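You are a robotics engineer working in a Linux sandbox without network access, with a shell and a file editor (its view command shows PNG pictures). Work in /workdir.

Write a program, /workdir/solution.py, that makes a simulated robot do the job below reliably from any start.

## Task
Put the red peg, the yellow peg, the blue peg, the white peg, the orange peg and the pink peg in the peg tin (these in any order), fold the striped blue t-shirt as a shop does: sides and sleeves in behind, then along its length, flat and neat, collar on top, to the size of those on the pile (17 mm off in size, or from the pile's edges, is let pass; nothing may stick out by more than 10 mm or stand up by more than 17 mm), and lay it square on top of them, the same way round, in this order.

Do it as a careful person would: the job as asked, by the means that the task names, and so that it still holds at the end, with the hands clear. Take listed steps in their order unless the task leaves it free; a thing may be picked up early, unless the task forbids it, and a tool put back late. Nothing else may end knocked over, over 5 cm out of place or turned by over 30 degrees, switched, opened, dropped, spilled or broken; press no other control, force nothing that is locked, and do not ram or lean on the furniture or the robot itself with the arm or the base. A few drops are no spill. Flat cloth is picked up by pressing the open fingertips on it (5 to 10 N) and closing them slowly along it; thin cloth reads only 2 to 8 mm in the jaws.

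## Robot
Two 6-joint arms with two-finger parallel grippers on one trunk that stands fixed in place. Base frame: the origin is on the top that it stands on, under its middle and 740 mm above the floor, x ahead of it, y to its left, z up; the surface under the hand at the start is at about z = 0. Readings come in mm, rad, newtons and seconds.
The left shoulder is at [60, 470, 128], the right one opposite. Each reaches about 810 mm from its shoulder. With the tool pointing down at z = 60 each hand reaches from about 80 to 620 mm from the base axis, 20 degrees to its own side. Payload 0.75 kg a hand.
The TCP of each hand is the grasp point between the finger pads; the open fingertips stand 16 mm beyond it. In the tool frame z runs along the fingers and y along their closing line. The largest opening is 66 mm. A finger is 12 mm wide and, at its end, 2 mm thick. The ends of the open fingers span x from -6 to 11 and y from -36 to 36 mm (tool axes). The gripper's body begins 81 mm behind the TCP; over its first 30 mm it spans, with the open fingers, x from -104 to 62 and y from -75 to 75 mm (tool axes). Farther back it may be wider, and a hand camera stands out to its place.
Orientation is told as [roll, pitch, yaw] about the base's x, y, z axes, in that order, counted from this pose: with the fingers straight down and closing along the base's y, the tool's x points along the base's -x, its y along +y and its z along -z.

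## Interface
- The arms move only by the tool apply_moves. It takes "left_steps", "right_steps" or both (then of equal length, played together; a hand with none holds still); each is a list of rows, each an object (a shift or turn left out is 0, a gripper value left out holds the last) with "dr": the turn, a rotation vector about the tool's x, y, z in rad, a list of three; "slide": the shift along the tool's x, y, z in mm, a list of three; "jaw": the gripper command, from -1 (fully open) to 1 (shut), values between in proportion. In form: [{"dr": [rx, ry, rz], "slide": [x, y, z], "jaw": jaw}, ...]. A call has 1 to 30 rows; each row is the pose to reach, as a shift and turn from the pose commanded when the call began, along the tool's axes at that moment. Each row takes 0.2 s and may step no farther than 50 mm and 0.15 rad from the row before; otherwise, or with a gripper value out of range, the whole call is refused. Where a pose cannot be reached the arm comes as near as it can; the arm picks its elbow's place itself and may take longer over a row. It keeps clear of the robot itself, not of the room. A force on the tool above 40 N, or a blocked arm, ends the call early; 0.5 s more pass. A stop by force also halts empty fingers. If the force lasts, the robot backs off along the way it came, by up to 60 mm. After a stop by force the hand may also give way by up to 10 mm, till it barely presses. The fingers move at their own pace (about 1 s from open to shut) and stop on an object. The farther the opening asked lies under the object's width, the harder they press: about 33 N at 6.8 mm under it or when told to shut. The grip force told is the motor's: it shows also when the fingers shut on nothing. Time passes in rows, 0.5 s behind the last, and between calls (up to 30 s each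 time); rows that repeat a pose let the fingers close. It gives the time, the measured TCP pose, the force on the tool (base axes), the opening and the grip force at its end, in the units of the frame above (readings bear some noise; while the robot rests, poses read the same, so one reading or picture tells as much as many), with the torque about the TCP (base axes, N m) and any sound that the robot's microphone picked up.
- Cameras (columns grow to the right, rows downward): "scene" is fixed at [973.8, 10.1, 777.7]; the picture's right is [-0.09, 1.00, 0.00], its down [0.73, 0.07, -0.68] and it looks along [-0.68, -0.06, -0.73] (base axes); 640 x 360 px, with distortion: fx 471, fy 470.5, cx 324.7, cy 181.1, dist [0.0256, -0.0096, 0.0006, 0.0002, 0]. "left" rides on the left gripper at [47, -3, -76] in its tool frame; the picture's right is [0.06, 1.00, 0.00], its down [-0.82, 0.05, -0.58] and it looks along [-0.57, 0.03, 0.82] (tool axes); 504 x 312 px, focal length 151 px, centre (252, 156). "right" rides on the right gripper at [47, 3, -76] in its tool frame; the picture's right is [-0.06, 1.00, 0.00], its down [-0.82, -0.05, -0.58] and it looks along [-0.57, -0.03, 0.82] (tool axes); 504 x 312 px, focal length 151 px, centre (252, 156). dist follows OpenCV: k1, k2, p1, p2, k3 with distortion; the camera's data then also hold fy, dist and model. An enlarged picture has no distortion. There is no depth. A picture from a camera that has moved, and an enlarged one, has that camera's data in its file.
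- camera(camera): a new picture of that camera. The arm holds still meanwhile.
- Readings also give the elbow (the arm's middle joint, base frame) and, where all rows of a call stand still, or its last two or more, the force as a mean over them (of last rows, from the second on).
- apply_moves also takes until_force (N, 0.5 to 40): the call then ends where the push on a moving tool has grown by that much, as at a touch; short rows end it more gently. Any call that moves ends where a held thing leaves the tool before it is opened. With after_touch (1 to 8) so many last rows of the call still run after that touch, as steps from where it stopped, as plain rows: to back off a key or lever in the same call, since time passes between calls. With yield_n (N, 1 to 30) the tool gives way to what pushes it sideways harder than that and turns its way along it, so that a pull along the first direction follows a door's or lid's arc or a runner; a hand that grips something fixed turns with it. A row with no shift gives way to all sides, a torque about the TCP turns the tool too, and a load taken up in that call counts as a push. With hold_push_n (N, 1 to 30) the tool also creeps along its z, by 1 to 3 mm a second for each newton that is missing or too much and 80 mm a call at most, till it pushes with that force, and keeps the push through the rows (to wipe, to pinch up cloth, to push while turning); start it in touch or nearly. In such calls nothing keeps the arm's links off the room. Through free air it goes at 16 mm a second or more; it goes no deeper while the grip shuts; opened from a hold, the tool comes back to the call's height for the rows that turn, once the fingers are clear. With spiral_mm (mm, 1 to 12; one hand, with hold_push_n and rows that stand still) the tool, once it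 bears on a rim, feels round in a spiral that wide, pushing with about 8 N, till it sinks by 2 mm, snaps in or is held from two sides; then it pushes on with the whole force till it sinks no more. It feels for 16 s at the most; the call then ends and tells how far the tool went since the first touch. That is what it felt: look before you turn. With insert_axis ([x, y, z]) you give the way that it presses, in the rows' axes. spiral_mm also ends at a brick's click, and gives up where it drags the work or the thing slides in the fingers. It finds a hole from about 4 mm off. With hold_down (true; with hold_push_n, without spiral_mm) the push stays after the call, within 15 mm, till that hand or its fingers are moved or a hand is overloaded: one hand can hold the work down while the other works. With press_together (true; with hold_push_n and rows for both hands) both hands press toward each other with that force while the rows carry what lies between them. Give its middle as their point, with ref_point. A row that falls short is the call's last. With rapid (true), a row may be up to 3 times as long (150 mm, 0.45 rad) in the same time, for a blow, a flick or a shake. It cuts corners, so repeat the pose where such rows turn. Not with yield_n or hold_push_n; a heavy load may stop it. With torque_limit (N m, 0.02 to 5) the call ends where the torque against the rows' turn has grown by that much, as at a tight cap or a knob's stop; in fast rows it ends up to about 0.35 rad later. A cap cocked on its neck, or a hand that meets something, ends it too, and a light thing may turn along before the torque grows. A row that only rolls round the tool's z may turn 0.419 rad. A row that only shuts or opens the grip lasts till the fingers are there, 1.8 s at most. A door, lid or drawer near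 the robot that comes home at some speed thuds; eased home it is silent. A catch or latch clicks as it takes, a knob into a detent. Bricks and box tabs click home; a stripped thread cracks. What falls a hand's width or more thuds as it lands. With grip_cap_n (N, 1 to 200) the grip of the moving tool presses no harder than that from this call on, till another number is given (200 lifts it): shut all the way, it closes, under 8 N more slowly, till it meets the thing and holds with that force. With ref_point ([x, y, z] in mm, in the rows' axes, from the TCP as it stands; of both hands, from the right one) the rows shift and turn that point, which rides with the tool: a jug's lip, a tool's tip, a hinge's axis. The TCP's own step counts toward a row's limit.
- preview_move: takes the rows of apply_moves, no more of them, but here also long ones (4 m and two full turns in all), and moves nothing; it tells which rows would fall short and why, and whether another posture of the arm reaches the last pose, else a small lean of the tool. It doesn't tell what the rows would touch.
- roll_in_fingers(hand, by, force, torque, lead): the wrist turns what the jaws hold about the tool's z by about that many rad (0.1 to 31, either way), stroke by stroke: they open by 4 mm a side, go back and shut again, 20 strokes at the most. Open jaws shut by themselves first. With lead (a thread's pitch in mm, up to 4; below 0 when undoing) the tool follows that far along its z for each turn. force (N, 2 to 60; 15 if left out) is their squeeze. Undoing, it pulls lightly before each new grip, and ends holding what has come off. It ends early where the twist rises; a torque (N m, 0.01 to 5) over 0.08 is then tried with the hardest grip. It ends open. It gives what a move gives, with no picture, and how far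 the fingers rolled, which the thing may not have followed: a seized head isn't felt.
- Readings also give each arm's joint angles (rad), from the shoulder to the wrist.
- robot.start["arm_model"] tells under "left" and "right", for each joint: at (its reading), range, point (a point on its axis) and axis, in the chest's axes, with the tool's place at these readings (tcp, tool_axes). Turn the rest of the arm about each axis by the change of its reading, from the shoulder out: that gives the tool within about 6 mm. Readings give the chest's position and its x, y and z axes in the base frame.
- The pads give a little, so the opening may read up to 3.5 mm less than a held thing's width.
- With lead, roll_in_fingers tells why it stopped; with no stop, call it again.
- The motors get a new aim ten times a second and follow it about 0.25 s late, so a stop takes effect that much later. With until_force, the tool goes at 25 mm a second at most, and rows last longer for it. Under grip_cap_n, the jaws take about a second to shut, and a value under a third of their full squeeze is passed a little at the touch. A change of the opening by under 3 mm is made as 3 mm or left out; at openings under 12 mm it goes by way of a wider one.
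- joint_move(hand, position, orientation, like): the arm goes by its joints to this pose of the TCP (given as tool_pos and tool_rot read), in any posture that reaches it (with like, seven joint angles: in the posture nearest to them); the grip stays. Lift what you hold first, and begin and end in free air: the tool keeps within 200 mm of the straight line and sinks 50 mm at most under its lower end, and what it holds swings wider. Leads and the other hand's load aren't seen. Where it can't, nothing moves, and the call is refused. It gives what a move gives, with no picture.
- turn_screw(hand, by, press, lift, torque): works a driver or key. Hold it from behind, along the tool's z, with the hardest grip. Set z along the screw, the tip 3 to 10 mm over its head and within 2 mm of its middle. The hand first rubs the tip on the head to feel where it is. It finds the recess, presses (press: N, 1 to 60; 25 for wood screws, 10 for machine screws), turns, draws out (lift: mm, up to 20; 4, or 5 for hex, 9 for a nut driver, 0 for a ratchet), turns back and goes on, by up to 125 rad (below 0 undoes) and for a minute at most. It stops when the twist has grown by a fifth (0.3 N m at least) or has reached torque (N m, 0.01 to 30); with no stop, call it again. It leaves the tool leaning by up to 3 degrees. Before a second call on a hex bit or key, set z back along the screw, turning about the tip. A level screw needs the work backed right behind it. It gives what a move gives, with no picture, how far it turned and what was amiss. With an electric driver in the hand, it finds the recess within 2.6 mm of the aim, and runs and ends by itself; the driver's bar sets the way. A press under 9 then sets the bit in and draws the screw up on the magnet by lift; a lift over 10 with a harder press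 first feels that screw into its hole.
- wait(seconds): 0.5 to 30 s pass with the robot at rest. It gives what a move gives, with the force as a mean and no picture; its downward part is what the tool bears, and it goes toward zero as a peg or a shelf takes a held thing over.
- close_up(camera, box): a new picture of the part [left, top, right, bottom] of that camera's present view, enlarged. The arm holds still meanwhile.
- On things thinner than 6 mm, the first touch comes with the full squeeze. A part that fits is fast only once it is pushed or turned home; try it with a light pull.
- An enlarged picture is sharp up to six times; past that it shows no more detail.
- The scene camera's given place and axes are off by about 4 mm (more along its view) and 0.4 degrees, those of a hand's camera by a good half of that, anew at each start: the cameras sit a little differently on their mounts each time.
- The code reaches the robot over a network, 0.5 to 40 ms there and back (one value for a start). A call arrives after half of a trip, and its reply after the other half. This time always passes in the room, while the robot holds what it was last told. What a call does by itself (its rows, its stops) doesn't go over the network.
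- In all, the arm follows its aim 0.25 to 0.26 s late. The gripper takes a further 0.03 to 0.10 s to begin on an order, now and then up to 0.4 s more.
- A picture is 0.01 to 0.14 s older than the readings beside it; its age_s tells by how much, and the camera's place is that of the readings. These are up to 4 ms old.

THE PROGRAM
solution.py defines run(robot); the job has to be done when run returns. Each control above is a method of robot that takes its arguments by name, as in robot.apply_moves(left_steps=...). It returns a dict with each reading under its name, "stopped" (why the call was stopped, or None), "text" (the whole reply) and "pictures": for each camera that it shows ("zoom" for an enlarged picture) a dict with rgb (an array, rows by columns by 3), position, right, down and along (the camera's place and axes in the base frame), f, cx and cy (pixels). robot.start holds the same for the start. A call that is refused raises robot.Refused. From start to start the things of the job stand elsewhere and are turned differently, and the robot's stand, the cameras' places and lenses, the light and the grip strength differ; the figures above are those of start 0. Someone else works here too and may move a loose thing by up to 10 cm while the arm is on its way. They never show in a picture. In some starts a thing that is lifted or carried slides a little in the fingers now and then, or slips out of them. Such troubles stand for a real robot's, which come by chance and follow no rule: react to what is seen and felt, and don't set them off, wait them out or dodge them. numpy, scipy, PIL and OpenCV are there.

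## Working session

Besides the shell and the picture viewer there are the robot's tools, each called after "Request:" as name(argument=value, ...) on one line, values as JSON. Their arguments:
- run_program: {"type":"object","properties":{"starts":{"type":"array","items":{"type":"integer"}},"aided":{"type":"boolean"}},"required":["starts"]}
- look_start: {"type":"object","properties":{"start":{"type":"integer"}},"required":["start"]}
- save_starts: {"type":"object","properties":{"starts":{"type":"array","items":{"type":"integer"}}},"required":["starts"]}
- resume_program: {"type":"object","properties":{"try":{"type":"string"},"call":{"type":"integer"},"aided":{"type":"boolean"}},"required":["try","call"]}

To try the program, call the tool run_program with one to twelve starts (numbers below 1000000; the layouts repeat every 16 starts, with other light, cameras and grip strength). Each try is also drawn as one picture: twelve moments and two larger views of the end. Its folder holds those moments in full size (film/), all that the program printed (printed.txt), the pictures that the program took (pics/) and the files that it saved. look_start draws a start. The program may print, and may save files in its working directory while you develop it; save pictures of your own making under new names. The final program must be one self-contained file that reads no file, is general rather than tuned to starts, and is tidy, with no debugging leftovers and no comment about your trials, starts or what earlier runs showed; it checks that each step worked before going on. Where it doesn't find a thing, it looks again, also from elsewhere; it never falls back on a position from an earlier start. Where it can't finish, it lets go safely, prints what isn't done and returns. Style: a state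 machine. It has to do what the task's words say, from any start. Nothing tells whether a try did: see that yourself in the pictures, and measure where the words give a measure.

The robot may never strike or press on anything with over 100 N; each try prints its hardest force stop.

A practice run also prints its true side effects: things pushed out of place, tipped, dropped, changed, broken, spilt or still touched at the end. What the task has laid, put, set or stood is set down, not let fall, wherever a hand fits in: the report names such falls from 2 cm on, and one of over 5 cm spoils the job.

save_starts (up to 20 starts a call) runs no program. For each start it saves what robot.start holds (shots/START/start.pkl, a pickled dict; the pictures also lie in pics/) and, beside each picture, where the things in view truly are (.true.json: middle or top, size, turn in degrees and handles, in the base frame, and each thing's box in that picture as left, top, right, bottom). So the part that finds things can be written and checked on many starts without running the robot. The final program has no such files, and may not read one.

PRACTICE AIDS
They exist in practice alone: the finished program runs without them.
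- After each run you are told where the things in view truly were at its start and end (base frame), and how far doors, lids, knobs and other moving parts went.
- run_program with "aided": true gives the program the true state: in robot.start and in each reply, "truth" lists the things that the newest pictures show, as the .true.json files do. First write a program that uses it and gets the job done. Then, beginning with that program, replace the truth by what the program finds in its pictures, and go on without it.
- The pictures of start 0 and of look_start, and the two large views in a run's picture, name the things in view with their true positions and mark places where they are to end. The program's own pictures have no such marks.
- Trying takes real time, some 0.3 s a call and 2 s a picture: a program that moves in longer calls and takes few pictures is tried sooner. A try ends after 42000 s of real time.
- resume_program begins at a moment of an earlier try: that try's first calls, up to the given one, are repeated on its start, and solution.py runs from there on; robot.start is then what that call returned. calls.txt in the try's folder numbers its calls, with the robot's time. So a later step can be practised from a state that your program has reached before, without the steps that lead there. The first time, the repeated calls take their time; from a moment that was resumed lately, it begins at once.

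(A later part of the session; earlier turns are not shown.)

View /workdir/runs/003_start12/pics/000_scene.png

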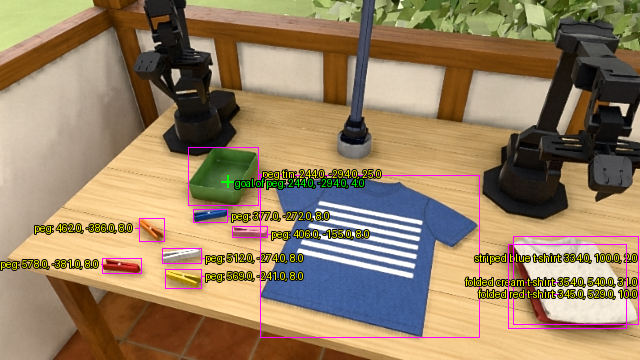

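View /workdir/runs/003_start12/pics/000_left.png

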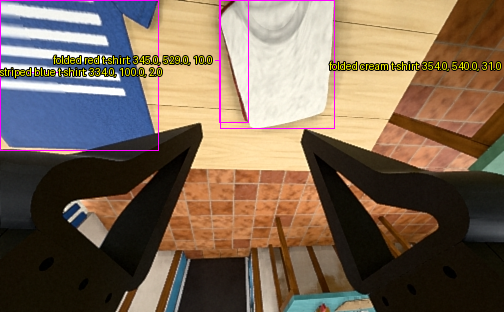

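```bash
cd /workdir; cat shots/12/pics/000_scene.true.json; echo; cat > dev/ortho.py <<'E'
import numpy as np, cv2
def project(p,P):
    P=np.asarray(P,float)
    d=P-np.asarray(p['position'])
    z=d@np.asarray(p['along']); x=d@np.asarray(p['right'])/z; y=d@np.asarray(p['down'])/z
    if 'dist' in p and p['dist'] is not None:
        k1,k2,p1,p2,k3=p['dist']; r2=x*x+y*y
        g=1+k1*r2+k2*r2*r2+k3*r2**3
        x,y=x*g+2*p1*x*y+p2*(r2+2*x*x), y*g+p1*(r2+2*y*y)+2*p2*x*y
    return np.stack([p['cx']+p['f']*x,p['cy']+p.get('fy',p['f'])*y],-1),z
def ortho(p,x0,x1,y0,y1,z=0,s=1.0):
    xs=np.arange(x0,x1,s); ys=np.arange(y0,y1,s)
    X,Y=np.meshgrid(xs,ys,indexing='ij')
    uv,d=project(p,np.stack([X,Y,np.full_like(X,z)],-1))
    uv[d<1]=-100
    return cv2.remap(np.ascontiguousarray(p['rgb']),(uv[...,0]).astype('f4'),(uv[...,1]).astype('f4'),cv2.INTER_CUBIC)
E
python3 -c "
import pickle,sys;sys.path.insert(0,'dev')
from ortho import *
ims=[]
for i in range(16):
    d=pickle.load(open(f'shots/{i}/start.pkl','rb'))
    im=ortho(d['pictures']['scene'],-100,760,-600,1000,0,2.5)[...,::-1].copy()
    cv2.putText(im,str(i),(5,25),0,0.9,(0,255,255),2)
    ims.append(im)
for k in range(2):
  cv2.imwrite(f'dev/m{k}.png',np.vstack([np.hstack(ims[8*k+2*r:8*k+2*r+2]) for r in range(4)]))
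"
```

```text
{"time_s": 0.0, "things": [{"name": "peg", "centre": [578.0, -381.0, 8.0], "size": [80.0, 18.0, 17.0], "yaw": 97.0, "tilt": 0, "foot_top_z": [0.0, 17.0], "box": [102, 258, 141, 273]}, {"name": "tin", "top": [244.0, -294.0, 4.0], "size": [124.0, 164.0], "yaw": 93.0}, {"name": "peg", "centre": [569.0, -241.0, 8.0], "size": [80.0, 18.0, 17.0], "yaw": -92.0, "tilt": 0, "foot_top_z": [0.0, 17.0], "box": [165, 269, 201, 288]}, {"name": "peg", "centre": [377.0, -272.0, 8.0], "size": [80.0, 18.0, 17.0], "yaw": 120.0, "tilt": 0, "foot_top_z": [0.0, 17.0], "box": [193, 209, 227, 222]}, {"name": "peg", "centre": [512.0, -274.0, 8.0], "size": [80.0, 18.0, 17.0], "yaw": 120.0, "tilt": 0, "foot_top_z": [0.0, 17.0], "box": [162, 248, 201, 263]}, {"name": "peg", "centre": [462.0, -386.0, 8.0], "size": [80.0, 18.0, 17.0], "yaw": -113.0, "tilt": 0, "foot_top_z": [0.0, 17.0], "box": [139, 218, 164, 241]}, {"name": "peg", "centre": [406.0, -155.0, 8.0], "size": [80.0, 18.0, 17.0], "yaw": 101.0, "tilt": 0, "foot_top_z": [0.0, 17.0], "box": [232, 226, 267, 237]}, {"name": "striped blue t-shirt", "centre": [334.0, 100.0, 2.0], "corners": [[565.0, -67.0, 2.0], [566.0, 266.0, 2.0], [219.0, 352.0, 3.0], [219.0, -152.0, 3.0]], "top_z": 8.0, "own_corners": [[565.0, -67.0, 2.0], [566.0, 266.0, 2.0], [219.0, 352.0, 3.0], [219.0, -152.0, 3.0]], "lies_open": 1.0, "neck": [131.0, 100.0, 2.0], "box": [260, 175, 479, 337]}, {"name": "folded cream t-shirt", "centre": [354.0, 540.0, 31.0], "size": [189.0, 229.0, 21.0], "yaw": 106.0, "tilt": 0, "foot_top_z": [21.0, 42.0], "box": [513, 236, 638, 324]}, {"name": "peg tin", "centre": [244.0, -294.0, 25.0], "size": [130.0, 170.0, 50.0], "yaw": 93.0, "tilt": 0, "foot_top_z": [0.0, 50.0], "box": [188, 147, 258, 205]}, {"name": "folded red t-shirt",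 "centre": [345.0, 529.0, 10.0], "size": [189.0, 229.0, 21.0], "yaw": 104.0, "tilt": 0, "foot_top_z": [-2.0, 22.0], "box": [508, 244, 626, 328]}]}
```

View /workdir/dev/m0.png

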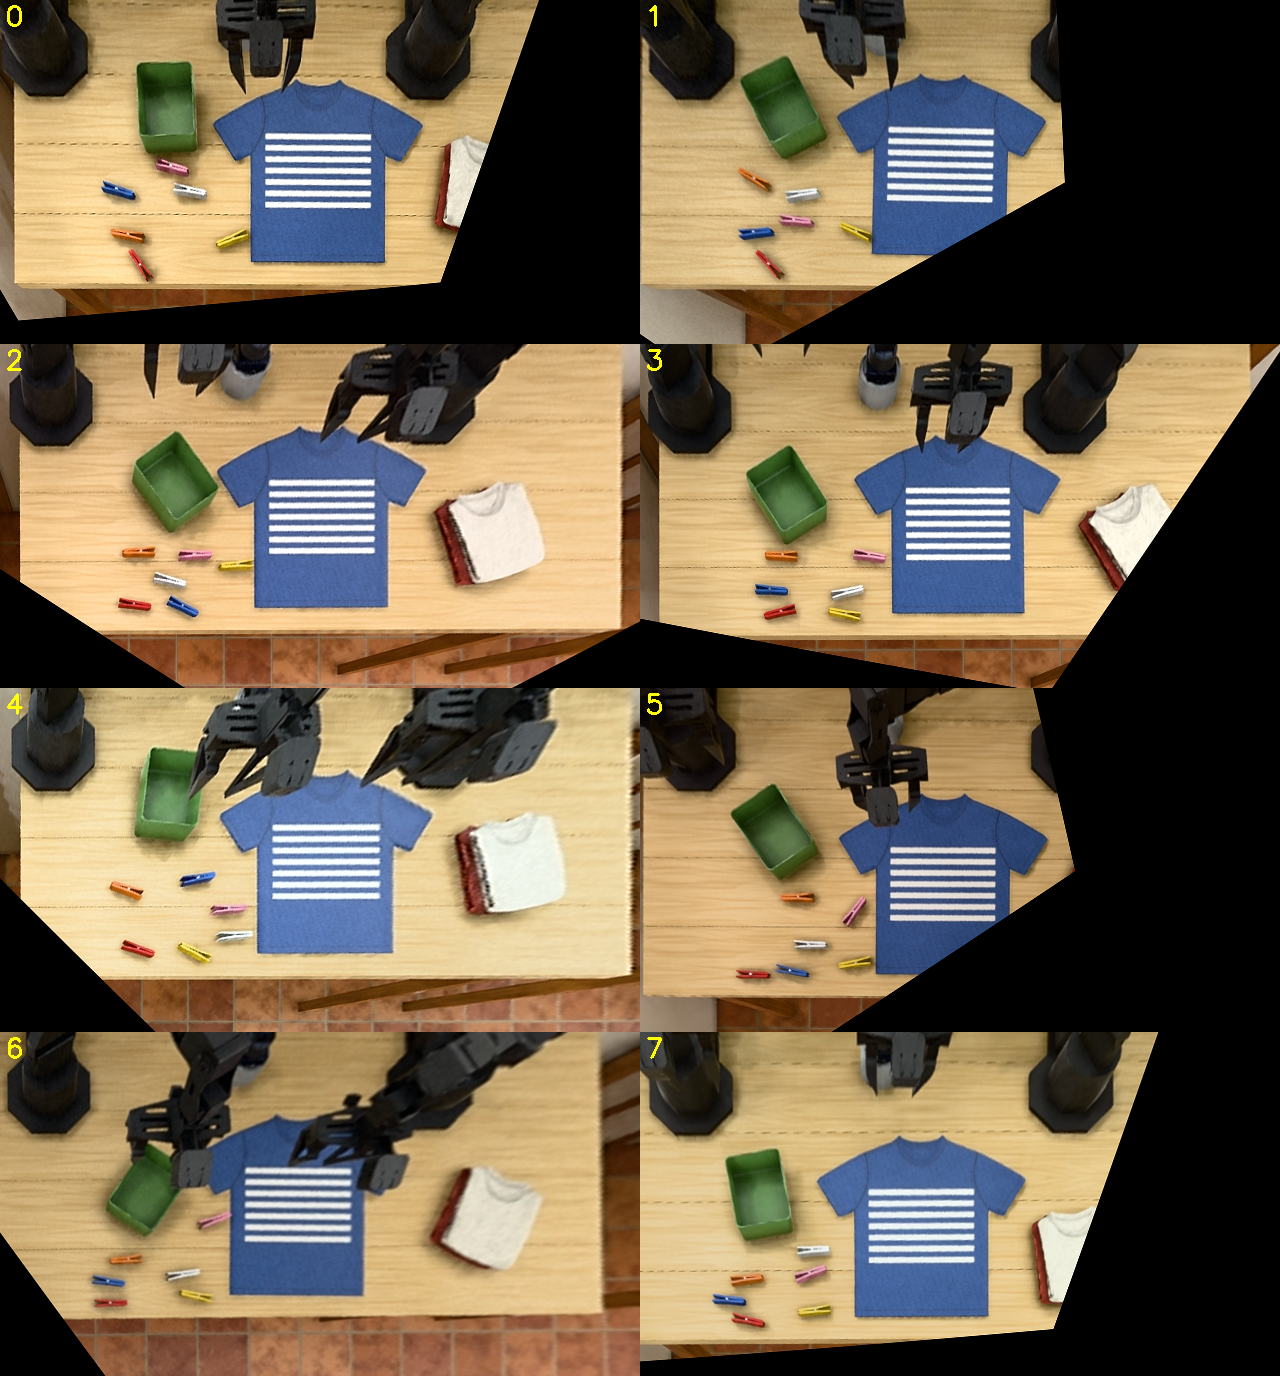

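View /workdir/dev/m1.png

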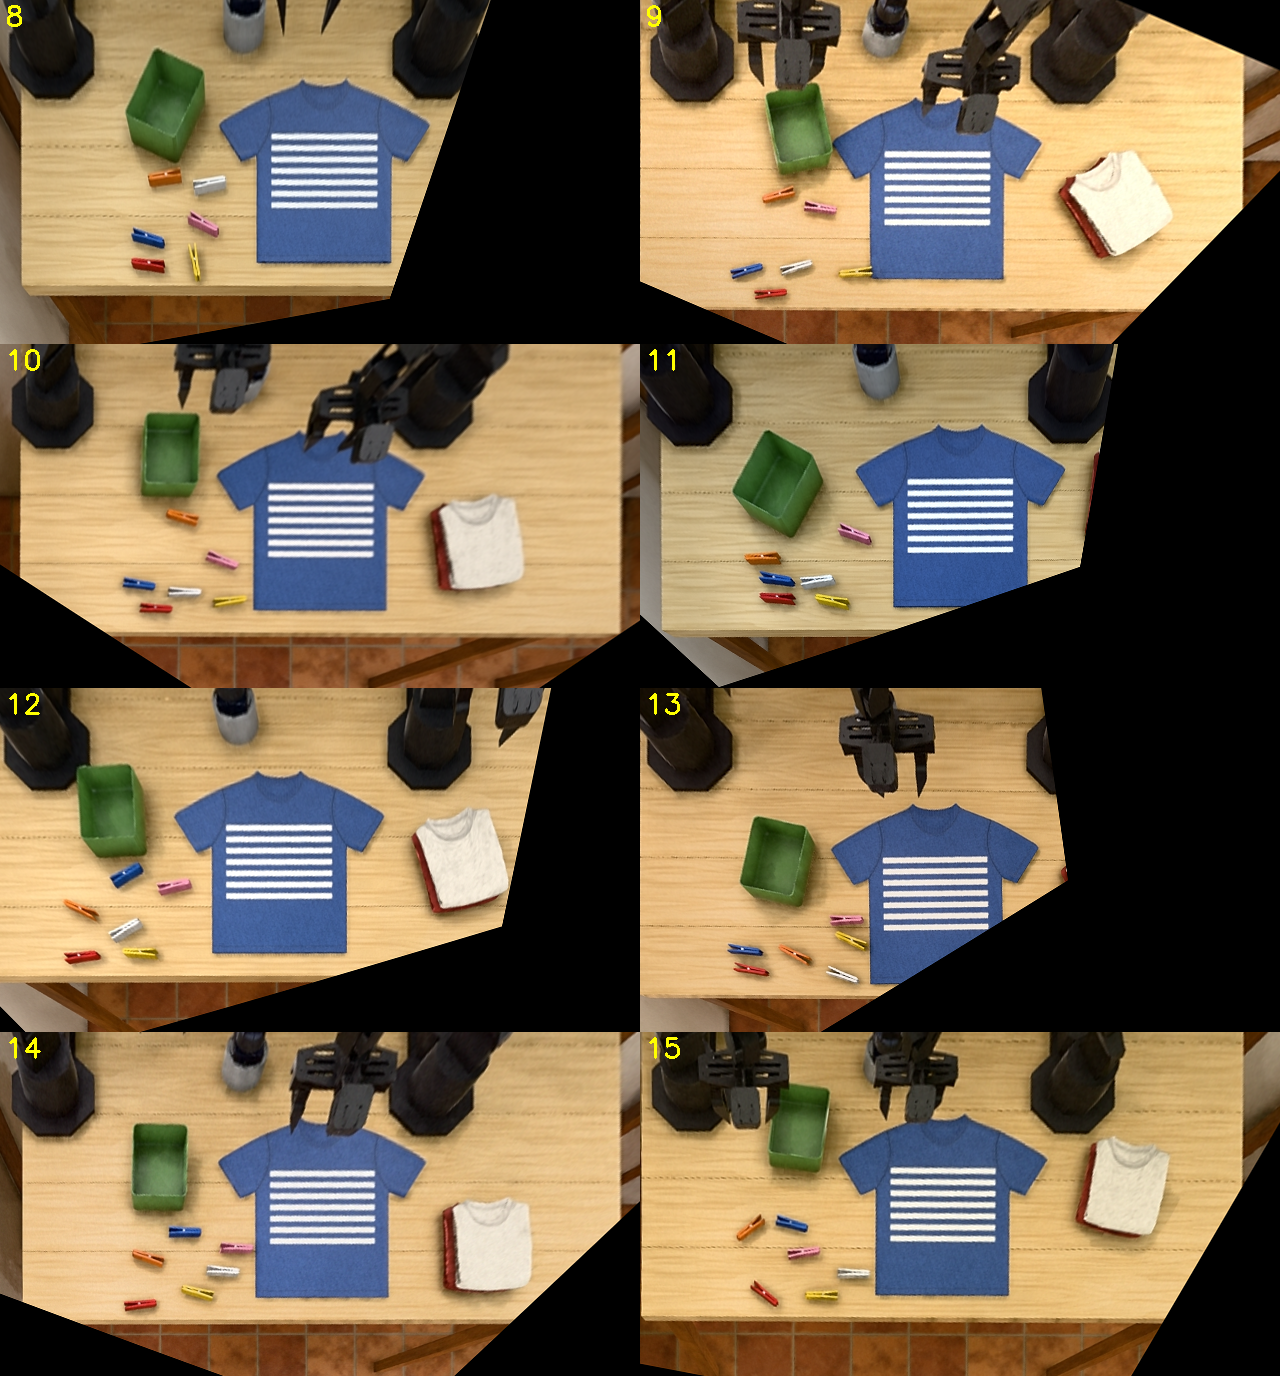

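```bash
cd /workdir; cat > solution.py <<'E'
import numpy as np, time, os, sys
def run(robot):
    print(os.getcwd(), os.listdir('.'), os.path.exists('/workdir/dev/ortho.py'), sys.version)
    print([a for a in dir(robot) if not a.startswith('_')])
    t=time.time()
    r=robot.preview_move(left_steps=[{"slide":[0,0,50]},{"slide":[-400,-400,50]}])
    print(r, time.time()-t)
    t=time.time()
    r=robot.apply_moves(left_steps=[{"slide":[0,0,-10]}]*3)
    print({k:v for k,v in r.items() if k!='pictures'}, list(r['pictures']), time.time()-t)
    t=time.time()
    r=robot.close_up(camera='scene',box=[320,160,430,222])
    print(r['text'],{k:v for k,v in r['pictures']['zoom'].items() if k!='rgb'},r['pictures']['zoom']['rgb'].shape,time.time()-t)
    r=robot.close_up(camera='scene',box=[480,225,640,335])
    r=robot.close_up(camera='scene',box=[90,200,280,300])
    t=time.time()
    r=robot.close_up(camera='left',box=[190,0,400,130])
    print(r['text'],{k:v for k,v in r['pictures']['zoom'].items() if k!='rgb'},r['pictures']['zoom']['rgb'].shape,time.time()-t)
    t=time.time()
    r=robot.camera(camera='left')
    print(r['text'],time.time()-t)
    t=time.time()
    r=robot.wait(seconds=10)
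    print(r['text'],time.time()-t)
    print(r.get('truth'))
E
```

```text
(no output)
```

Request:
run_program(starts=[12], aided=true)

```text
start 12: the program ran to its end; ended at 12 s after 8 calls; force stops 0; side effects: none; picture: runs/004_start12/film.png
truly, at the start (base frame, mm): peg middle [578.0, -381.0, 8.0], turned 97.0 degrees; tin top [244.0, -294.0, 4.0], turned 93.0 degrees; peg middle [569.0, -241.0, 8.0], turned -92.0 degrees; peg middle [377.0, -272.0, 8.0], turned 120.0 degrees; peg middle [512.0, -274.0, 8.0], turned 120.0 degrees; peg middle [462.0, -386.0, 8.0], turned -113.0 degrees; peg middle [406.0, -155.0, 8.0], turned 101.0 degrees; striped blue t-shirt middle [334.0, 100.0, 2.0], its own corners (two of the hem, then the upper outer ends) [[565.0, -67.0, 2.0], [566.0, 266.0, 2.0], [219.0, 352.0, 3.0], [219.0, -152.0, 3.0]], the middle of its top edge [131.0, 100.0, 2.0], 100% lying open; folded cream t-shirt middle [354.0, 540.0, 31.0], turned 106.0 degrees; peg tin middle [244.0, -294.0, 25.0], turned 93.0 degrees; folded red t-shirt middle [345.0, 529.0, 10.0], turned 104.0 degrees
truly, at the end (base frame, mm): peg middle [578.0, -381.0, 8.0], turned 97.0 degrees; tin top [244.0, -294.0, 4.0], turned 93.0 degrees; peg middle [569.0, -241.0, 8.0], turned -92.0 degrees; peg middle [377.0, -272.0, 8.0], turned 120.0 degrees; peg middle [512.0, -274.0, 8.0], turned 120.0 degrees; peg middle [462.0, -386.0, 8.0], turned -113.0 degrees; peg middle [406.0, -155.0, 8.0], turned 101.0 degrees; striped blue t-shirt middle [334.0, 100.0, 2.0], its own corners (two of the hem, then the upper outer ends) [[565.0, -67.0, 2.0], [566.0, 266.0, 2.0], [219.0, 352.0, 3.0], [219.0, -152.0, 3.0]], the middle of its top edge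 [131.0, 100.0, 2.0], 100% lying open; folded cream t-shirt middle [354.0, 540.0, 31.0], turned 106.0 degrees; peg tin middle [244.0, -294.0, 25.0], turned 93.0 degrees; folded red t-shirt middle [345.0, 529.0, 10.0], turned 104.0 degrees
ge_s': 0.05} (312, 504, 3) 0.5634496212005615
taken 0.6344976425170898
clock: 12.0
left_tool_pos: [395.0, 468.2, 285.4]
left_tool_rot: [-0.002, 0.019, 0.0]
left_contact_force: [-3.9, -0.3, -3.4]
left_mean force: [-6.31, -0.12, -4.58]
left_ft_torque: [0.05, -0.07, 0.07]
left_gripper_width: 66.0
left_gripper_force: 0.0
left_joint angles: [0.005, -0.052, 0.0, 1.44, 0.002, 1.773, 0.003]
left_elbow: [103.9, 469.8, 430.9]
right_tool_pos: [300.0, -328.3, 281.5]
right_tool_rot: [-0.007, 0.016, 0.001]
right_contact_force: [-1.3, -0.2, -0.6]
right_mean force: [0.97, 1.26, 0.76]
right_ft_torque: [-0.09, 0.08, -0.05]
right_gripper_width: 66.0
right_gripper_force: 0.1
right_joint angles: [0.532, -0.243, 0.0, 1.653, 0.002, 1.749, 0.529]
right_elbow: [48.0, -476.9, 434.1]
chest position: [0.1, 0.1, 127.9]
chest axes: [[1.0, 0.0, 0.0], [0.0, 1.0, 0.0], [0.0, 0.0, 1.0]] 23.300960779190063
[{'name': 'peg', 'centre': [578.0, -381.0, 8.0], 'size': [80.0, 18.0, 17.0], 'yaw': 97.0, 'tilt': 0, 'foot_top_z': [0.0, 17.0]}, {'name': 'tin', 'top': [244.0, -294.0, 4.0], 'size': [124.0, 164.0], 'yaw': 93.0}, {'name': 'peg', 'centre': [569.0, -241.0, 8.0], 'size': [80.0, 18.0, 17.0], 'yaw': -92.0, 'tilt': 0, 'foot_top_z': [0.0, 17.0]}, {'name': 'peg', 'centre': [377.0, -272.0, 8.0], 'size': [80.0, 18.0, 17.0], 'yaw': 120.0, 'tilt': 0, 'foot_top_z': [0.0, 17.0]}, {'name': 'peg', 'centre': [512.0, -274.0, 8.0], 'size': [80.0, 18.0, 17.0], 'yaw': 120.0, 'tilt': 0, 'foot_top_z': [0.0, 17.0]}, {'name': 'peg', 'centre': [462.0, -386.0, 8.0], 'size': [80.0, 18.0, 17.0], 'yaw':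 -113.0, 'tilt': 0, 'foot_top_z': [0.0, 17.0]}, {'name': 'peg', 'centre': [406.0, -155.0, 8.0], 'size': [80.0, 18.0, 17.0], 'yaw': 101.0, 'tilt': 0, 'foot_top_z': [0.0, 17.0]}, {'name': 'striped blue t-shirt', 'centre': [334.0, 100.0, 2.0], 'corners': [[565.0, -67.0, 2.0], [566.0, 266.0, 2.0], [219.0, 352.0, 3.0], [219.0, -152.0, 3.0]], 'top_z': 8.0, 'own_corners': [[565.0, -67.0, 2.0], [566.0, 266.0, 2.0], [219.0, 352.0, 3.0], [219.0, -152.0, 3.0]], 'lies_open': 1.0, 'neck': [131.0, 100.0, 2.0]}, {'name': 'folded cream t-shirt', 'centre': [354.0, 540.0, 31.0], 'size': [189.0, 229.0, 21.0], 'yaw': 106.0, 'tilt': 0, 'foot_top_z': [21.0, 42.0]}, {'name': 'peg tin', 'centre': [244.0, -294.0, 25.0], 'size': [130.0, 170.0, 50.0], 'yaw': 93.0, 'tilt': 0, 'foot_top_z': [0.0, 50.0]}, {'name': 'folded red t-shirt', 'centre': [345.0, 529.0, 10.0], 'size': [189.0, 229.0, 21.0], 'yaw': 104.0, 'tilt': 0, 'foot_top_z': [-2.0, 22.0]}]
```

```bash
cd /workdir; ls -R runs/004_start12; cut -c1-1500 runs/004_start12/printed.txt | head -20; cat runs/004_start12/calls.txt; python3 -c "
import cv2,glob,numpy as np
fs=sorted(glob.glob('runs/004_start12/pics/*zoom*.png'));print(fs)
ims=[cv2.resize(cv2.imread(f),(640,380)) for f in fs]
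cv2.imwrite('dev/m0.png',np.vstack([np.hstack(ims[:2]),np.hstack(ims[2:4])]))"
```

```text
runs/004_start12:
calls.txt
film
film.png
pics
printed.txt
solution.py

runs/004_start12/film:
00_0s.png
01_0s.png
02_0s.png
03_12s.png
04_12s.png
05_12s.png
06_12s.png
07_12s.png
08_12s.png
09_12s.png
10_12s.png
11_12s.png

runs/004_start12/pics:
000_left.json
000_left.png
000_right.json
000_right.png
000_scene.json
000_scene.png
003_zoom.json
003_zoom.png
004_zoom.json
004_zoom.png
005_zoom.json
005_zoom.png
006_zoom.json
006_zoom.png
007_left.json
007_left.png
/workdir/runs/004_start12 ['.link', 'solution.py', 'printed.txt', 'pics'] True 3.13.15 (main, Aug  5 2026, 12:25:43) [GCC 15.3.0]
['Refused', 'start']
{'stopped': None, 'text': 'left hand would fall short: row 2 (row 2: the arm is stretched; short by 333.0 mm and 0.0 rad; no clear posture reaches the last pose from here)', 'left hand would fall short': 'row 2 (row 2: the arm is stretched; short by 333.0 mm and 0.0 rad; no clear posture reaches the last pose from here)', 'truth': [{'name': 'peg', 'centre': [578.0, -381.0, 8.0], 'size': [80.0, 18.0, 17.0], 'yaw': 97.0, 'tilt': 0, 'foot_top_z': [0.0, 17.0]}, {'name': 'tin', 'top': [244.0, -294.0, 4.0], 'size': [124.0, 164.0], 'yaw': 93.0}, {'name': 'peg', 'centre': [569.0, -241.0, 8.0], 'size': [80.0, 18.0, 17.0], 'yaw': -92.0, 'tilt': 0, 'foot_top_z': [0.0, 17.0]}, {'name': 'peg', 'centre': [377.0, -272.0, 8.0], 'size': [80.0, 18.0, 17.0], 'yaw': 120.0, 'tilt': 0, 'foot_top_z': [0.0, 17.0]}, {'name': 'peg', 'centre': [512.0, -274.0, 8.0], 'size': [80.0, 18.0, 17.0], 'yaw': 120.0, 'tilt': 0, 'foot_top_z': [0.0, 17.0]}, {'name': 'peg', 'centre': [462.0, -386.0, 8.0], 'size': [80.0, 18.0, 17.0], 'yaw': -113.0, 'tilt': 0, 'foot_top_z': [0.0, 17.0]}, {'name': 'peg', 'centre': [406.0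, -155.0, 8.0], 'size': [80.0, 18.0, 17.0], 'yaw': 101.0, 'tilt': 0, 'foot_top_z': [0.0, 17.0]}, {'name': 'striped blue t-shirt', 'centre': [334.0, 100.0, 2.0], 'corners': [[565.0, -67.0, 2.0], [566.0, 266.0, 2.0], [219.0, 352.0, 3.0], [219.0, -152.0, 3.0]], 'top_z': 8.0, 'own_corners': [[565.0, -67.0, 2.0], [566.0, 266.0, 2.0], [219.0, 352.0, 3.0], [219.0, -152.0, 3.0]], 'lies_open': 1.0, 'neck': [131.
{'stopped': None, 'text': "clock: 1.2\nleft_tool_pos: [394.1, 468.2, 284.3]\nleft_tool_rot: [0.0, 0.023, 0.0]\nleft_contact_force: [-8.4, 0.3, -6.3]\nleft_mean force: [-8.13, 0.19, -6.15]\nleft_ft_torque: [0.05, -0.09, -0.02]\nleft_gripper_width: 66.0\nleft_gripper_force: 0.1\nleft_joint angles: [0.005, -0.052, 0.0, 1.445, 0.0, 1.773, 0.003]\nleft_elbow: [103.9, 469.8, 430.9]\nright_tool_pos: [300.0, -328.1, 281.4]\nright_tool_rot: [-0.009, 0.016, 0.004]\nright_contact_force: [1.7, 2.3, 1.3]\nright_mean force: [1.87, 2.22, 1.48]\nright_ft_torque: [-0.08, 0.07, -0.09]\nright_gripper_width: 66.0\nright_gripper_force: 0.0\nright_joint angles: [0.532, -0.241, 0.0, 1.653, 0.002, 1.749, 0.529]\nright_elbow: [48.0, -476.9, 434.1]\nleft joints allow a turn about the tool's z of: [2.967, -2.967]\nchest position: [0.1, 0.1, 127.9]\nchest axes: [[1.0, 0.0, 0.0], [0.0, 1.0, 0.0], [0.0, 0.0, 1.0]]", 'clock': 1.2, 'left_tool_pos': [394.1, 468.2, 284.3], 'left_tool_rot': [0.0, 0.023, 0.0], 'left_contact_force': [-8.4, 0.3, -6.3], 'left_mean force': [-8.13, 0.19, -6.15], 'left_ft_torque': [0.05, -0.09, -0.02], 'left_gripper_width': 66.0, 'left_gripper_force': 0.1, 'left_joint angles': [0.005, -0.052, 0.0, 1.445, 0.0, 1.773, 0.003], 'left_elbow': [103.9, 469.8, 430.9], 'right_tool_pos': [300.0, -328.1, 281.4], 'right_tool_rot': [-0.009, 0.016, 0.004], 'right_contact_force': [1.7, 2.3, 1.3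], 'right_mean force': [1.87, 2.22, 1.48], 'right_ft_torque': [-0.08, 0.07, -0.09], 'right_gripper_width':
5.77 times; it has an f, cx and cy of its own {'position': array([1085.3,  223.4,  793.9]), 'right': array([-0.2784,  0.9605,  0.    ]), 'down': array([ 0.6115,  0.1772, -0.7712]), 'along': array([-0.7407, -0.2147, -0.6367]), 'f': 2642.2, 'cx': 30.0, 'cy': 121.8, 'age_s': 0.082} (358, 640, 3) 1.6803107261657715
2.40 times; it has an f, cx and cy of its own {'position': array([347.9, 466.1, 361.7]), 'right': array([-6.010e-02,  9.982e-01,  7.000e-04]), 'down': array([0.8297, 0.0496, 0.556 ]), 'along': array([ 0.555 ,  0.034 , -0.8312]), 'f': 361.4, 'cx': 148.8, 'cy': 374.4, 'age_s': 0.05} (312, 504, 3) 0.5634496212005615
taken 0.6344976425170898
clock: 12.0
left_tool_pos: [395.0, 468.2, 285.4]
left_tool_rot: [-0.002, 0.019, 0.0]
left_contact_force: [-3.9, -0.3, -3.4]
left_mean force: [-6.31, -0.12, -4.58]
left_ft_torque: [0.05, -0.07, 0.07]
left_gripper_width: 66.0
left_gripper_force: 0.0
left_joint angles: [0.005, -0.052, 0.0, 1.44, 0.002, 1.773, 0.003]
left_elbow: [103.9, 469.8, 430.9]
right_tool_pos: [300.0, -328.3, 281.5]
right_tool_rot: [-0.007, 0.016, 0.001]
right_contact_force: [-1.3, -0.2, -0.6]
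1 0.1 s preview_move
2 1.2 s apply_moves
3 1.2 s close_up
4 1.3 s close_up
5 1.4 s close_up
6 1.4 s close_up
7 1.4 s camera
8 12.0 s wait
['runs/004_start12/pics/003_zoom.png', 'runs/004_start12/pics/004_zoom.png', 'runs/004_start12/pics/005_zoom.png', 'runs/004_start12/pics/006_zoom.png']
```

View /workdir/dev/m0.png

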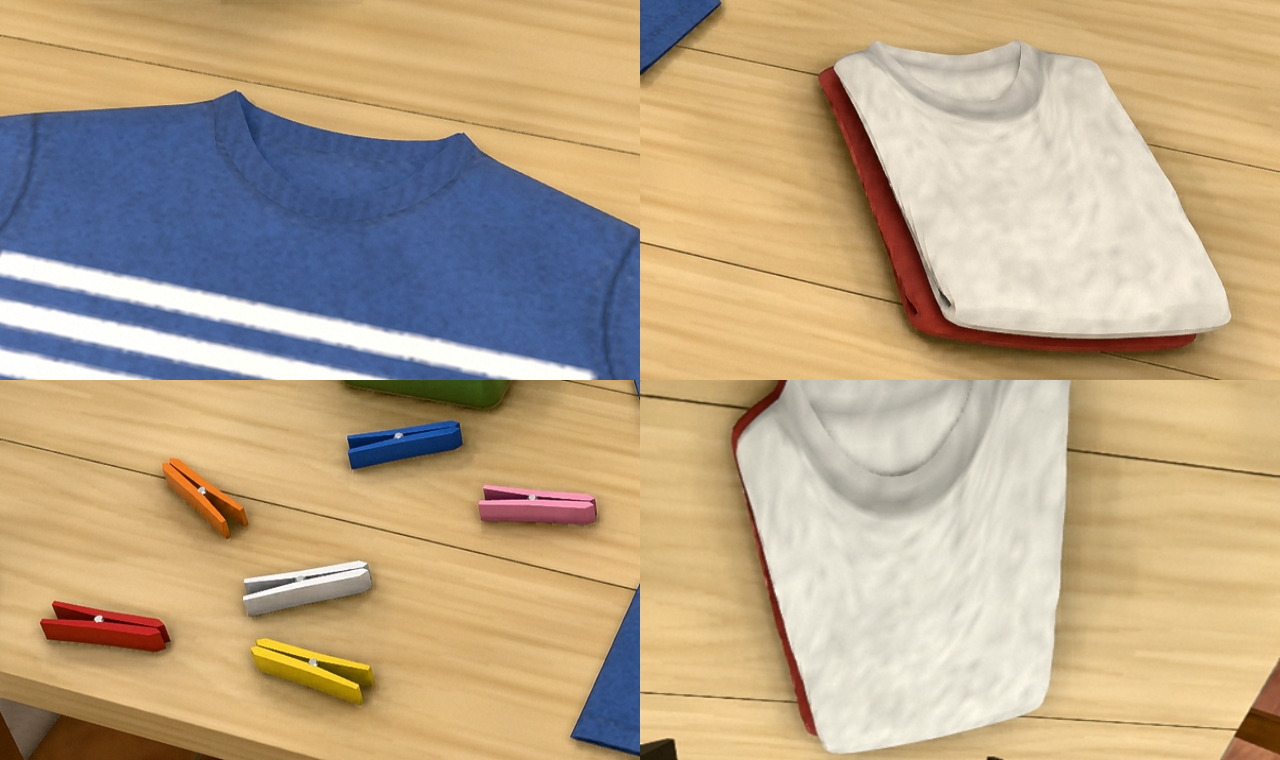

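View /workdir/runs/004_start12/film.png

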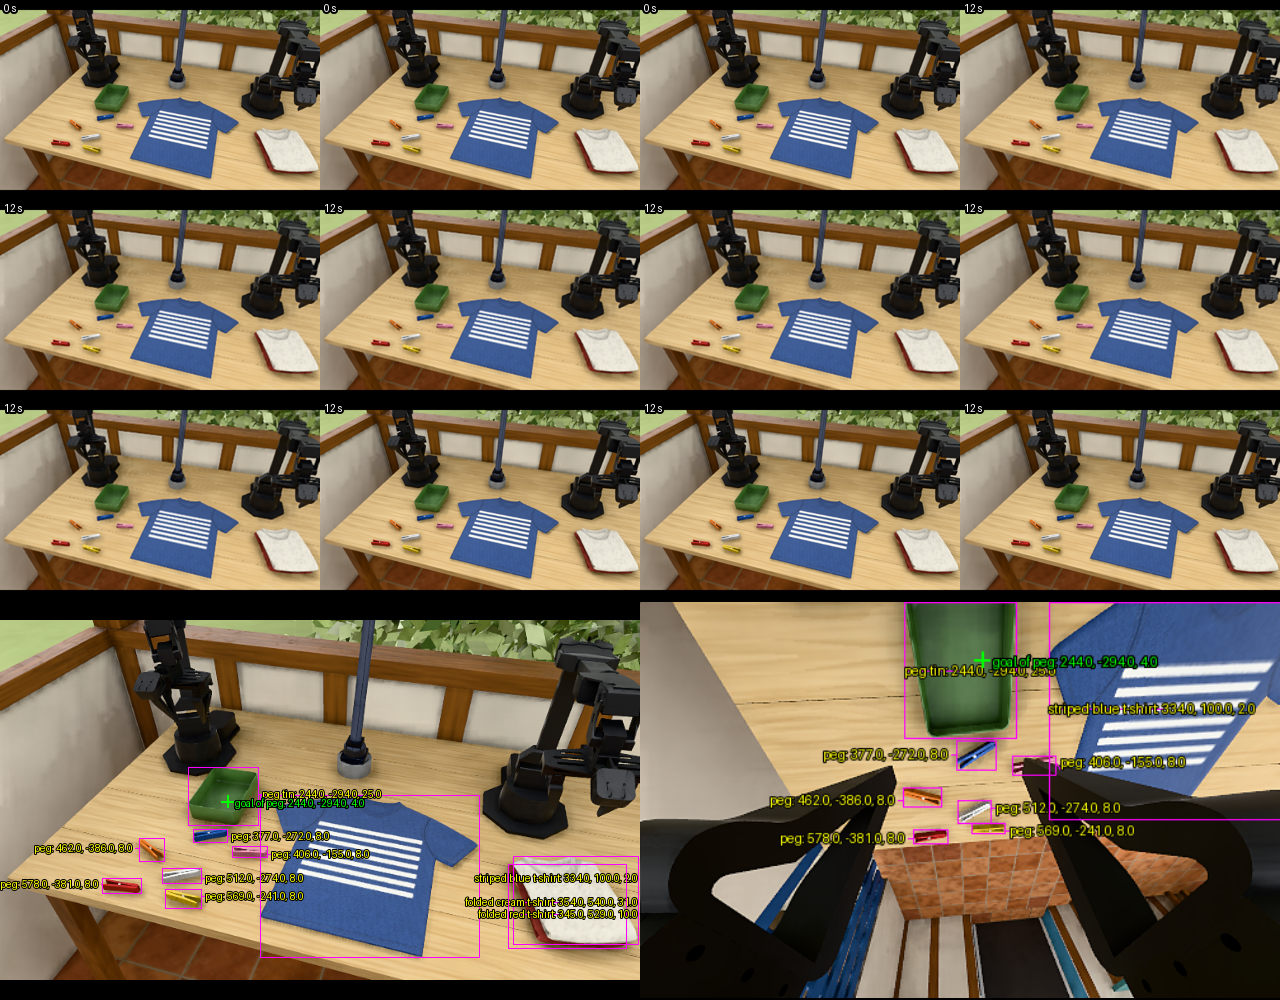

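```bash
cd /workdir; which gcc g++ cc clang; python3 -c "import numba" ; python3 -m pip list 2>/dev/null | head -40; cat > dev/lib0.py <<'E'
import numpy as np, time, cv2, pickle, sys
from scipy.spatial.transform import Rotation as Rot
from ortho import project, ortho
R0=np.diag([-1.,1.,-1.])
SH={'left':np.array([60,470,128.]),'right':np.array([60,-470,128.])}
def rot(rpy): return Rot.from_euler('xyz',rpy).as_matrix()@R0
def rpy(R): return Rot.from_matrix(R@R0).as_euler('xyz')
def down(yaw=0,tilt=0,az=0):
    "yaw of the hand; fingers lean by tilt toward azimuth az (deg)"
    a=np.radians(az)
    return Rot.from_rotvec(np.radians(tilt)*np.array([np.sin(a),-np.cos(a),0])).as_matrix()@rot([0,0,np.radians(yaw)])
class Rig:
    def __init__(s,robot,state=None):
        s.robot=robot; s.r=robot.start; s.t0=time.time(); s.n=0
        s.cmd={h:s.meas(h) for h in SH}
        s.cam=robot.start.get('pictures',{}).get('scene')
        if state: s.cmd,s.cam=pickle.load(open(state,'rb'))
    def save(s,name): pickle.dump((s.cmd,s.cam),open(name+'.pkl','wb'))
    def meas(s,h): return np.array(s.r[h+'_tool_pos'],float),rot(s.r[h+'_tool_rot'])
    def log(s,tag,hs=SH):
        for h in hs:
            p,R=s.meas(h); c,C=s.cmd[h]
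            print(f"{tag} t={s.r['clock']} rt={time.time()-s.t0:.0f} {h[0]} p={p} e={np.round(p-c,1)} er={np.round(np.degrees(Rot.from_matrix(R@C.T).as_rotvec()),1)} F={s.r.get(h+'_mean force',s.r[h+'_contact_force'])} w={s.r[h+'_gripper_width']} g={s.r[h+'_gripper_force']} {s.r['stopped'] or ''}")
    def jmove(s,h,p,R):
        s.r=s.robot.joint_move(hand=h,position=[float(v) for v in p],orientation=[float(v) for v in rpy(R)])
        s.cmd[h]=(np.array(p,float),R); s.log('jm',[h])
    def play(s,paths,tag='mv',**kw):
        "paths: hand -> list of (p,R,jaw)"
        n=len(next(iter(paths.values())))
        for i in range(0,n,30):
            a={}
            for h,path in paths.items():
                c,C=s.cmd[h]; rows=[]
                for p,R,j in path[i:i+30]:
                    row={'slide':[float(v) for v in C.T@(p-c)],'dr':[float(v) for v in Rot.from_matrix(C.T@R).as_rotvec()]}
                    if j is not None: row['jaw']=float(j)
                    rows.append(row)
                a[h+'_steps']=rows
            s.r=s.robot.apply_moves(**a,**kw)
            for h,path in paths.items():
                p,R,j=path[i:i+30][-1]; s.cmd[h]=(np.array(p,float),R)
            if s.r['stopped']: break
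        s.log(tag,paths)
        return s.r
    def go(s,step=40,jaw=None,tag='go',hold=0,kw={},**way):
        "way: hand -> list of (p,R or None) waypoints (same count)"
        cur={h:s.cmd[h] for h in way}; paths={h:[] for h in way}
        for k in range(len(next(iter(way.values())))):
            tg={h:(np.array(way[h][k][0],float),way[h][k][1] if way[h][k][1] is not None else cur[h][1]) for h in way}
            rv={h:Rot.from_matrix(tg[h][1]@cur[h][1].T).as_rotvec() for h in way}
            n=max(1,int(np.ceil(max(max(np.linalg.norm(tg[h][0]-cur[h][0])/step,np.linalg.norm(rv[h])/0.14) for h in way))))
            for h in way:
                for i in range(1,n+1):
                    paths[h].append((cur[h][0]+(tg[h][0]-cur[h][0])*i/n,Rot.from_rotvec(rv[h]*i/n).as_matrix()@cur[h][1],jaw))
            cur=tg
        for h in way: paths[h]+=[paths[h][-1]]*hold
        return s.play(paths,tag,**kw)
    def jaws(s,hs,vals,tag='jaw',**kw):
        return s.play({h:[(*s.cmd[h],v) for v in vals] for h in hs},tag,**kw)
    def zoom(s,c,half=250,name=None):
        uv,d=project(s.cam,np.array(c,float)); w=half*s.cam['f']/d; h=w*9/16
        w=min(w,320);h=min(h,180)
        u=np.clip(uv[0],w,640-w); v=np.clip(uv[1],h,360-h)
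        r=s.robot.close_up(camera='scene',box=[int(u-w),int(v-h),int(u+w),int(v+h)])
        s.truth(r)
        return r['pictures']['zoom']
    def pic(s,c):
        r=s.robot.camera(camera=c); s.truth(r); return r['pictures'][c]
    def truth(s,r):
        for t in r.get('truth') or []:
            if 'striped' in t['name']: print('   truth',{k:v for k,v in t.items() if k not in('name','box','corners')})
E
cat > dev/mont.py <<'E'
import sys,glob,cv2,numpy as np,os
# mont.py run [pattern] [cols] [width] [first] [last]
run=sys.argv[1]
if run=='last': run=sorted(glob.glob('/workdir/runs/*'))[-1]
elif not os.path.isdir(run): run=sorted(glob.glob('/workdir/runs/%s*'%run))[0]
pat=sys.argv[2] if len(sys.argv)>2 else 'pics/*.png'
cols=int(sys.argv[3]) if len(sys.argv)>3 else 3
W=int(sys.argv[4]) if len(sys.argv)>4 else 480
fs=[f for f in sorted(glob.glob(run+'/'+pat)) if not os.path.basename(f).startswith('000_')]
if len(sys.argv)>5: fs=fs[int(sys.argv[5]):int(sys.argv[6]) if len(sys.argv)>6 else None]
ims=[]
H=None
for f in fs:
    im=cv2.imread(f)
    if H is None: H=int(W*im.shape[0]/im.shape[1])
    im=cv2.resize(im,(W,H),interpolation=cv2.INTER_AREA)
    cv2.putText(im,os.path.basename(f)[:-4],(3,14),0,0.5,(0,255,255),1,cv2.LINE_AA); ims.append(im)
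while len(ims)%cols: ims.append(np.zeros_like(ims[0]))
cv2.imwrite('/workdir/dev/m.png',np.vstack([np.hstack(ims[i:i+cols]) for i in range(0,len(ims),cols)]))
print(run,len(fs))
E
cat > solution.py <<'E'
import sys; sys.path.insert(0,'/workdir/dev')
from lib0 import *
def run(robot):
    g=Rig(robot)
    g.jmove('left',[400,195,120],down(0))
    g.go(left=[([400,195,45],None)],hold=2)
    g.zoom([400,195,40],150); g.pic('left')
    r=g.jaws(['left'],[-1]*6,hold_push_n=7); print(r['text'])
    g.zoom([400,195,40],150); g.pic('left')
    r=g.jaws(['left'],list(np.linspace(-0.8,1,10))+[1,1],hold_push_n=7); print(r['text'])
    g.zoom([400,195,40],150); g.pic('left')
    c=g.cmd['left'][0].copy()
    g.go(left=[(c+[0,0,40],None)],step=20)
    g.zoom([400,195,40],200); g.pic('left')
    g.go(left=[(c+[0,0,140],None)],step=20)
    g.zoom([400,150,60],350)
    g.go(left=[(c+[0,0,280],None)],step=20)
    g.zoom([400,150,100],400)
    g.go(left=[(c+[0,0,400],None)],step=20)
    g.zoom([400,150,200],500)
    g.save('end')
E
```

```text
which: no gcc in (/usr/local/sbin:/usr/local/bin:/usr/sbin:/usr/bin:/sbin:/bin)
which: no g++ in (/usr/local/sbin:/usr/local/bin:/usr/sbin:/usr/bin:/sbin:/bin)
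which: no cc in (/usr/local/sbin:/usr/local/bin:/usr/sbin:/usr/bin:/sbin:/bin)
which: no clang in (/usr/local/sbin:/usr/local/bin:/usr/sbin:/usr/bin:/sbin:/bin)
Traceback (most recent call last):
  File "<string>", line 1, in <module>
    import numba
ModuleNotFoundError: No module named 'numba'
```

Request:
run_program(starts=[12], aided=true)

```text
start 12: the program ran to its end; ended at 16 s after 19 calls; force stops 0; side effects: wl tee is still touched; picture: runs/005_start12/film.png
truly, at the start (base frame, mm): peg middle [578.0, -381.0, 8.0], turned 97.0 degrees; tin top [244.0, -294.0, 4.0], turned 93.0 degrees; peg middle [569.0, -241.0, 8.0], turned -92.0 degrees; peg middle [377.0, -272.0, 8.0], turned 120.0 degrees; peg middle [512.0, -274.0, 8.0], turned 120.0 degrees; peg middle [462.0, -386.0, 8.0], turned -113.0 degrees; peg middle [406.0, -155.0, 8.0], turned 101.0 degrees; striped blue t-shirt middle [334.0, 100.0, 2.0], its own corners (two of the hem, then the upper outer ends) [[565.0, -67.0, 2.0], [566.0, 266.0, 2.0], [219.0, 352.0, 3.0], [219.0, -152.0, 3.0]], the middle of its top edge [131.0, 100.0, 2.0], 100% lying open; folded cream t-shirt middle [354.0, 540.0, 31.0], turned 106.0 degrees; peg tin middle [244.0, -294.0, 25.0], turned 93.0 degrees; folded red t-shirt middle [345.0, 529.0, 10.0], turned 104.0 degrees
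truly, at the end (base frame, mm): peg middle [578.0, -381.0, 8.0], turned 97.0 degrees; tin top [244.0, -294.0, 4.0], turned 93.0 degrees; peg middle [569.0, -241.0, 8.0], turned -92.0 degrees; peg middle [377.0, -272.0, 8.0], turned 120.0 degrees; peg middle [512.0, -274.0, 8.0], turned 120.0 degrees; peg middle [462.0, -386.0, 8.0], turned -113.0 degrees; peg middle [406.0, -155.0, 8.0], turned 101.0 degrees; striped blue t-shirt middle [395.0, 184.0, 120.0], its own corners (two of the hem, then the upper outer ends) [[534.0, 211.0, 56.0], [432.0, 198.0, 165.0], [417.0, 192.0, 91.0], [292.0, 66.0, 7.0]], the middle of its top edge [349.0, 273.0, 25.0], 24% lying open; peg tin middle [244.0, -294.0, 25.0], turned 93.0 degrees
1.018, 0.677]
left_elbow: [199.9, 356.0, 375.0]
right_tool_pos: [299.9, -328.3, 281.4]
right_tool_rot: [-0.007, 0.016, 0.002]
right_contact_force: [-0.7, 0.8, 0.8]
right_mean force: [1.22, 1.44, 1.03]
right_ft_torque: [-0.11, 0.04, -0.06]
right_gripper_width: 66.0
right_gripper_force: 0.0
right_joint angles: [0.532, -0.243, 0.0, 1.653, 0.002, 1.749, 0.529]
right_elbow: [48.0, -476.9, 434.1]
left joints allow a turn about the tool's z of: [3.665, -2.269]
chest position: [0.1, 0.1, 127.9]
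chest axes: [[1.0, 0.0, 0.0001], [0.0, 1.0, 0.0001], [-0.0001, -0.0001, 1.0]]
   truth {'centre': [339.0, 119.0, 3.0], 'top_z': 15.0, 'own_corners': [[566.0, -37.0, 2.0], [558.0, 284.0, 13.0], [221.0, 360.0, 2.0], [242.0, -135.0, 3.0]], 'lies_open': 1.0, 'neck': [138.0, 110.0, 2.0]}
   truth {'centre': [339.0, 119.0, 3.0], 'top_z': 15.0, 'own_corners': [[566.0, -37.0, 2.0], [558.0, 284.0, 13.0], [221.0, 360.0, 2.0], [242.0, -135.0, 3.0]], 'lies_open': 1.0, 'neck': [138.0, 110.0, 2.0]}
go t=10.8 rt=119 l p=[392.4 199.3  38.1] e=[ -7.6   4.3 -46.9] er=[ 1.5  2.  -0.2] F=[-0.3, -0.4, -5.7] w=2.2 g=33.3 
   truth {'centre': [338.0, 123.0, 3.0], 'top_z': 32.0, 'own_corners': [[571.0, -22.0, 5.0], [550.0, 288.0, 13.0], [219.0, 363.0, 1.0], [245.0, -133.0, 3.0]], 'lies_open': 1.0, 'neck': [138.0, 110.0, 2.0]}
   truth {'centre': [338.0, 123.0, 3.0], 'top_z': 32.0, 'own_corners': [[571.0, -22.0, 5.0], [550.0, 288.0, 13.0], [219.0, 363.0, 1.0], [246.0, -133.0, 3.0]], 'lies_open': 1.0, 'neck': [138.0, 110.0, 2.0]}
go t=12.5 rt=143 l p=[395.4 197.5 137.4] e=[ -4.6   2.5 -47.6] er=[ 1.6  2.  -0.2] F=[0.3, 0.1, -5.3] w=2.2 g=33.1 
   truth {'centre': [347.0, 129.0, 19.0], 'top_z': 131.0, 'own_corners': [[567.0, 27.0, 5.0], [516.0, 230.0, 4.0], [283.0, 339.0, 8.0], [273.0, -101.0, 14.0]], 'lies_open': 0.81, 'neck': [147.0, 120.0, 2.0]}
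go t=14.5 rt=167 l p=[399.9 194.8 288.5] e=[ -0.1  -0.2 -36.5] er=[ 0.8  1.1 -0.1] F=[-10.6, 8.4, -9.7] w=2.2 g=33.2 
   truth {'centre': [379.0, 173.0, 88.0], 'top_z': 282.0, 'own_corners': [[522.0, 230.0, 13.0], [422.0, 206.0, 124.0], [429.0, 200.0, 57.0], [290.0, 13.0, 11.0]], 'lies_open': 0.36, 'neck': [258.0, 242.0, 4.0]}
go t=15.8 rt=184 l p=[409.6 187.1 332.4] e=[   9.6   -7.9 -112.6] er=[-1.2 -1.4 -0. ] F=[-18.6, 14.5, -28.5] w=2.2 g=33.3 
   truth {'centre': [395.0, 184.0, 120.0], 'top_z': 324.0, 'own_corners': [[534.0, 213.0, 57.0], [432.0, 197.0, 165.0], [417.0, 191.0, 91.0], [292.0, 66.0, 7.0]], 'lies_open': 0.24, 'neck': [347.0, 273.0, 25.0]}
```

```bash
cd /workdir; grep -v '^right\|^chest\|truth' runs/005_start12/printed.txt | cut -c1-400; python3 dev/mont.py last 'pics/*.png' 3 520
```

```text
jm t=1.5 rt=4 l p=[399.2 195.9 117.3] e=[-0.8  0.9 -2.7] er=[ 0.2  0.5 -0.3] F=[1.3, -0.3, 3.9] w=66.0 g=0.0 
go t=2.9 rt=8 l p=[398.8 195.8  41.2] e=[-1.2  0.8 -3.8] er=[ 0.2  0.5 -0.1] F=[1.0, -0.63, 3.1] w=66.0 g=0.1 
jaw t=4.7 rt=23 l p=[399.2 195.4  22.5] e=[ -0.8   0.4 -22.5] er=[ 0.1  0.4 -0.1] F=[1.19, -1.04, 3.85] w=66.0 g=0.0 
clock: 4.7
left_tool_pos: [399.2, 195.4, 22.5]
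left_tool_rot: [0.002, 0.007, -0.002]
left_contact_force: [1.2, -0.8, 4.5]
left_mean force: [1.19, -1.04, 3.85]
left_ft_torque: [0.01, 0.07, -0.07]
left_gripper_width: 66.0
left_gripper_force: 0.0
left_joint angles: [0.679, 0.433, 0.0, 1.674, 0.003, 1.042, 0.674]
left_elbow: [200.0, 357.2, 374.8]
left joints allow a turn about the tool's z of: [3.665, -2.269]
jaw t=9.8 rt=99 l p=[399.9 192.   19.5] e=[ -0.1  -3.  -25.5] er=[-0.5 -0.2 -0.2] F=[-0.32, -0.81, 8.71] w=2.2 g=33.1 
clock: 9.8
left_tool_pos: [399.9, 192.0, 19.5]
left_tool_rot: [-0.008, -0.003, -0.003]
left_contact_force: [-0.1, -1.6, 9.9]
left_mean force: [-0.32, -0.81, 8.71]
left_ft_torque: [0.04, 0.19, -0.01]
left_gripper_width: 2.2
left_gripper_force: 33.1
left_joint angles: [0.684, 0.436, 0.0, 1.679, 0.005, 1.018, 0.677]
left_elbow: [199.9, 356.0, 375.0]
left joints allow a turn about the tool's z of: [3.665, -2.269]
go t=10.8 rt=119 l p=[392.4 199.3  38.1] e=[ -7.6   4.3 -46.9] er=[ 1.5  2.  -0.2] F=[-0.3, -0.4, -5.7] w=2.2 g=33.3 
go t=12.5 rt=143 l p=[395.4 197.5 137.4] e=[ -4.6   2.5 -47.6] er=[ 1.6  2.  -0.2] F=[0.3, 0.1, -5.3] w=2.2 g=33.1 
go t=14.5 rt=167 l p=[399.9 194.8 288.5] e=[ -0.1  -0.2 -36.5] er=[ 0.8  1.1 -0.1] F=[-10.6, 8.4, -9.7] w=2.2 g=33.2 
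go t=15.8 rt=184 l p=[409.6 187.1 332.4] e=[   9.6   -7.9 -112.6] er=[-1.2 -1.4 -0. ] F=[-18.6, 14.5, -28.5] w=2.2 g=33.3 
/workdir/runs/005_start12 11
```

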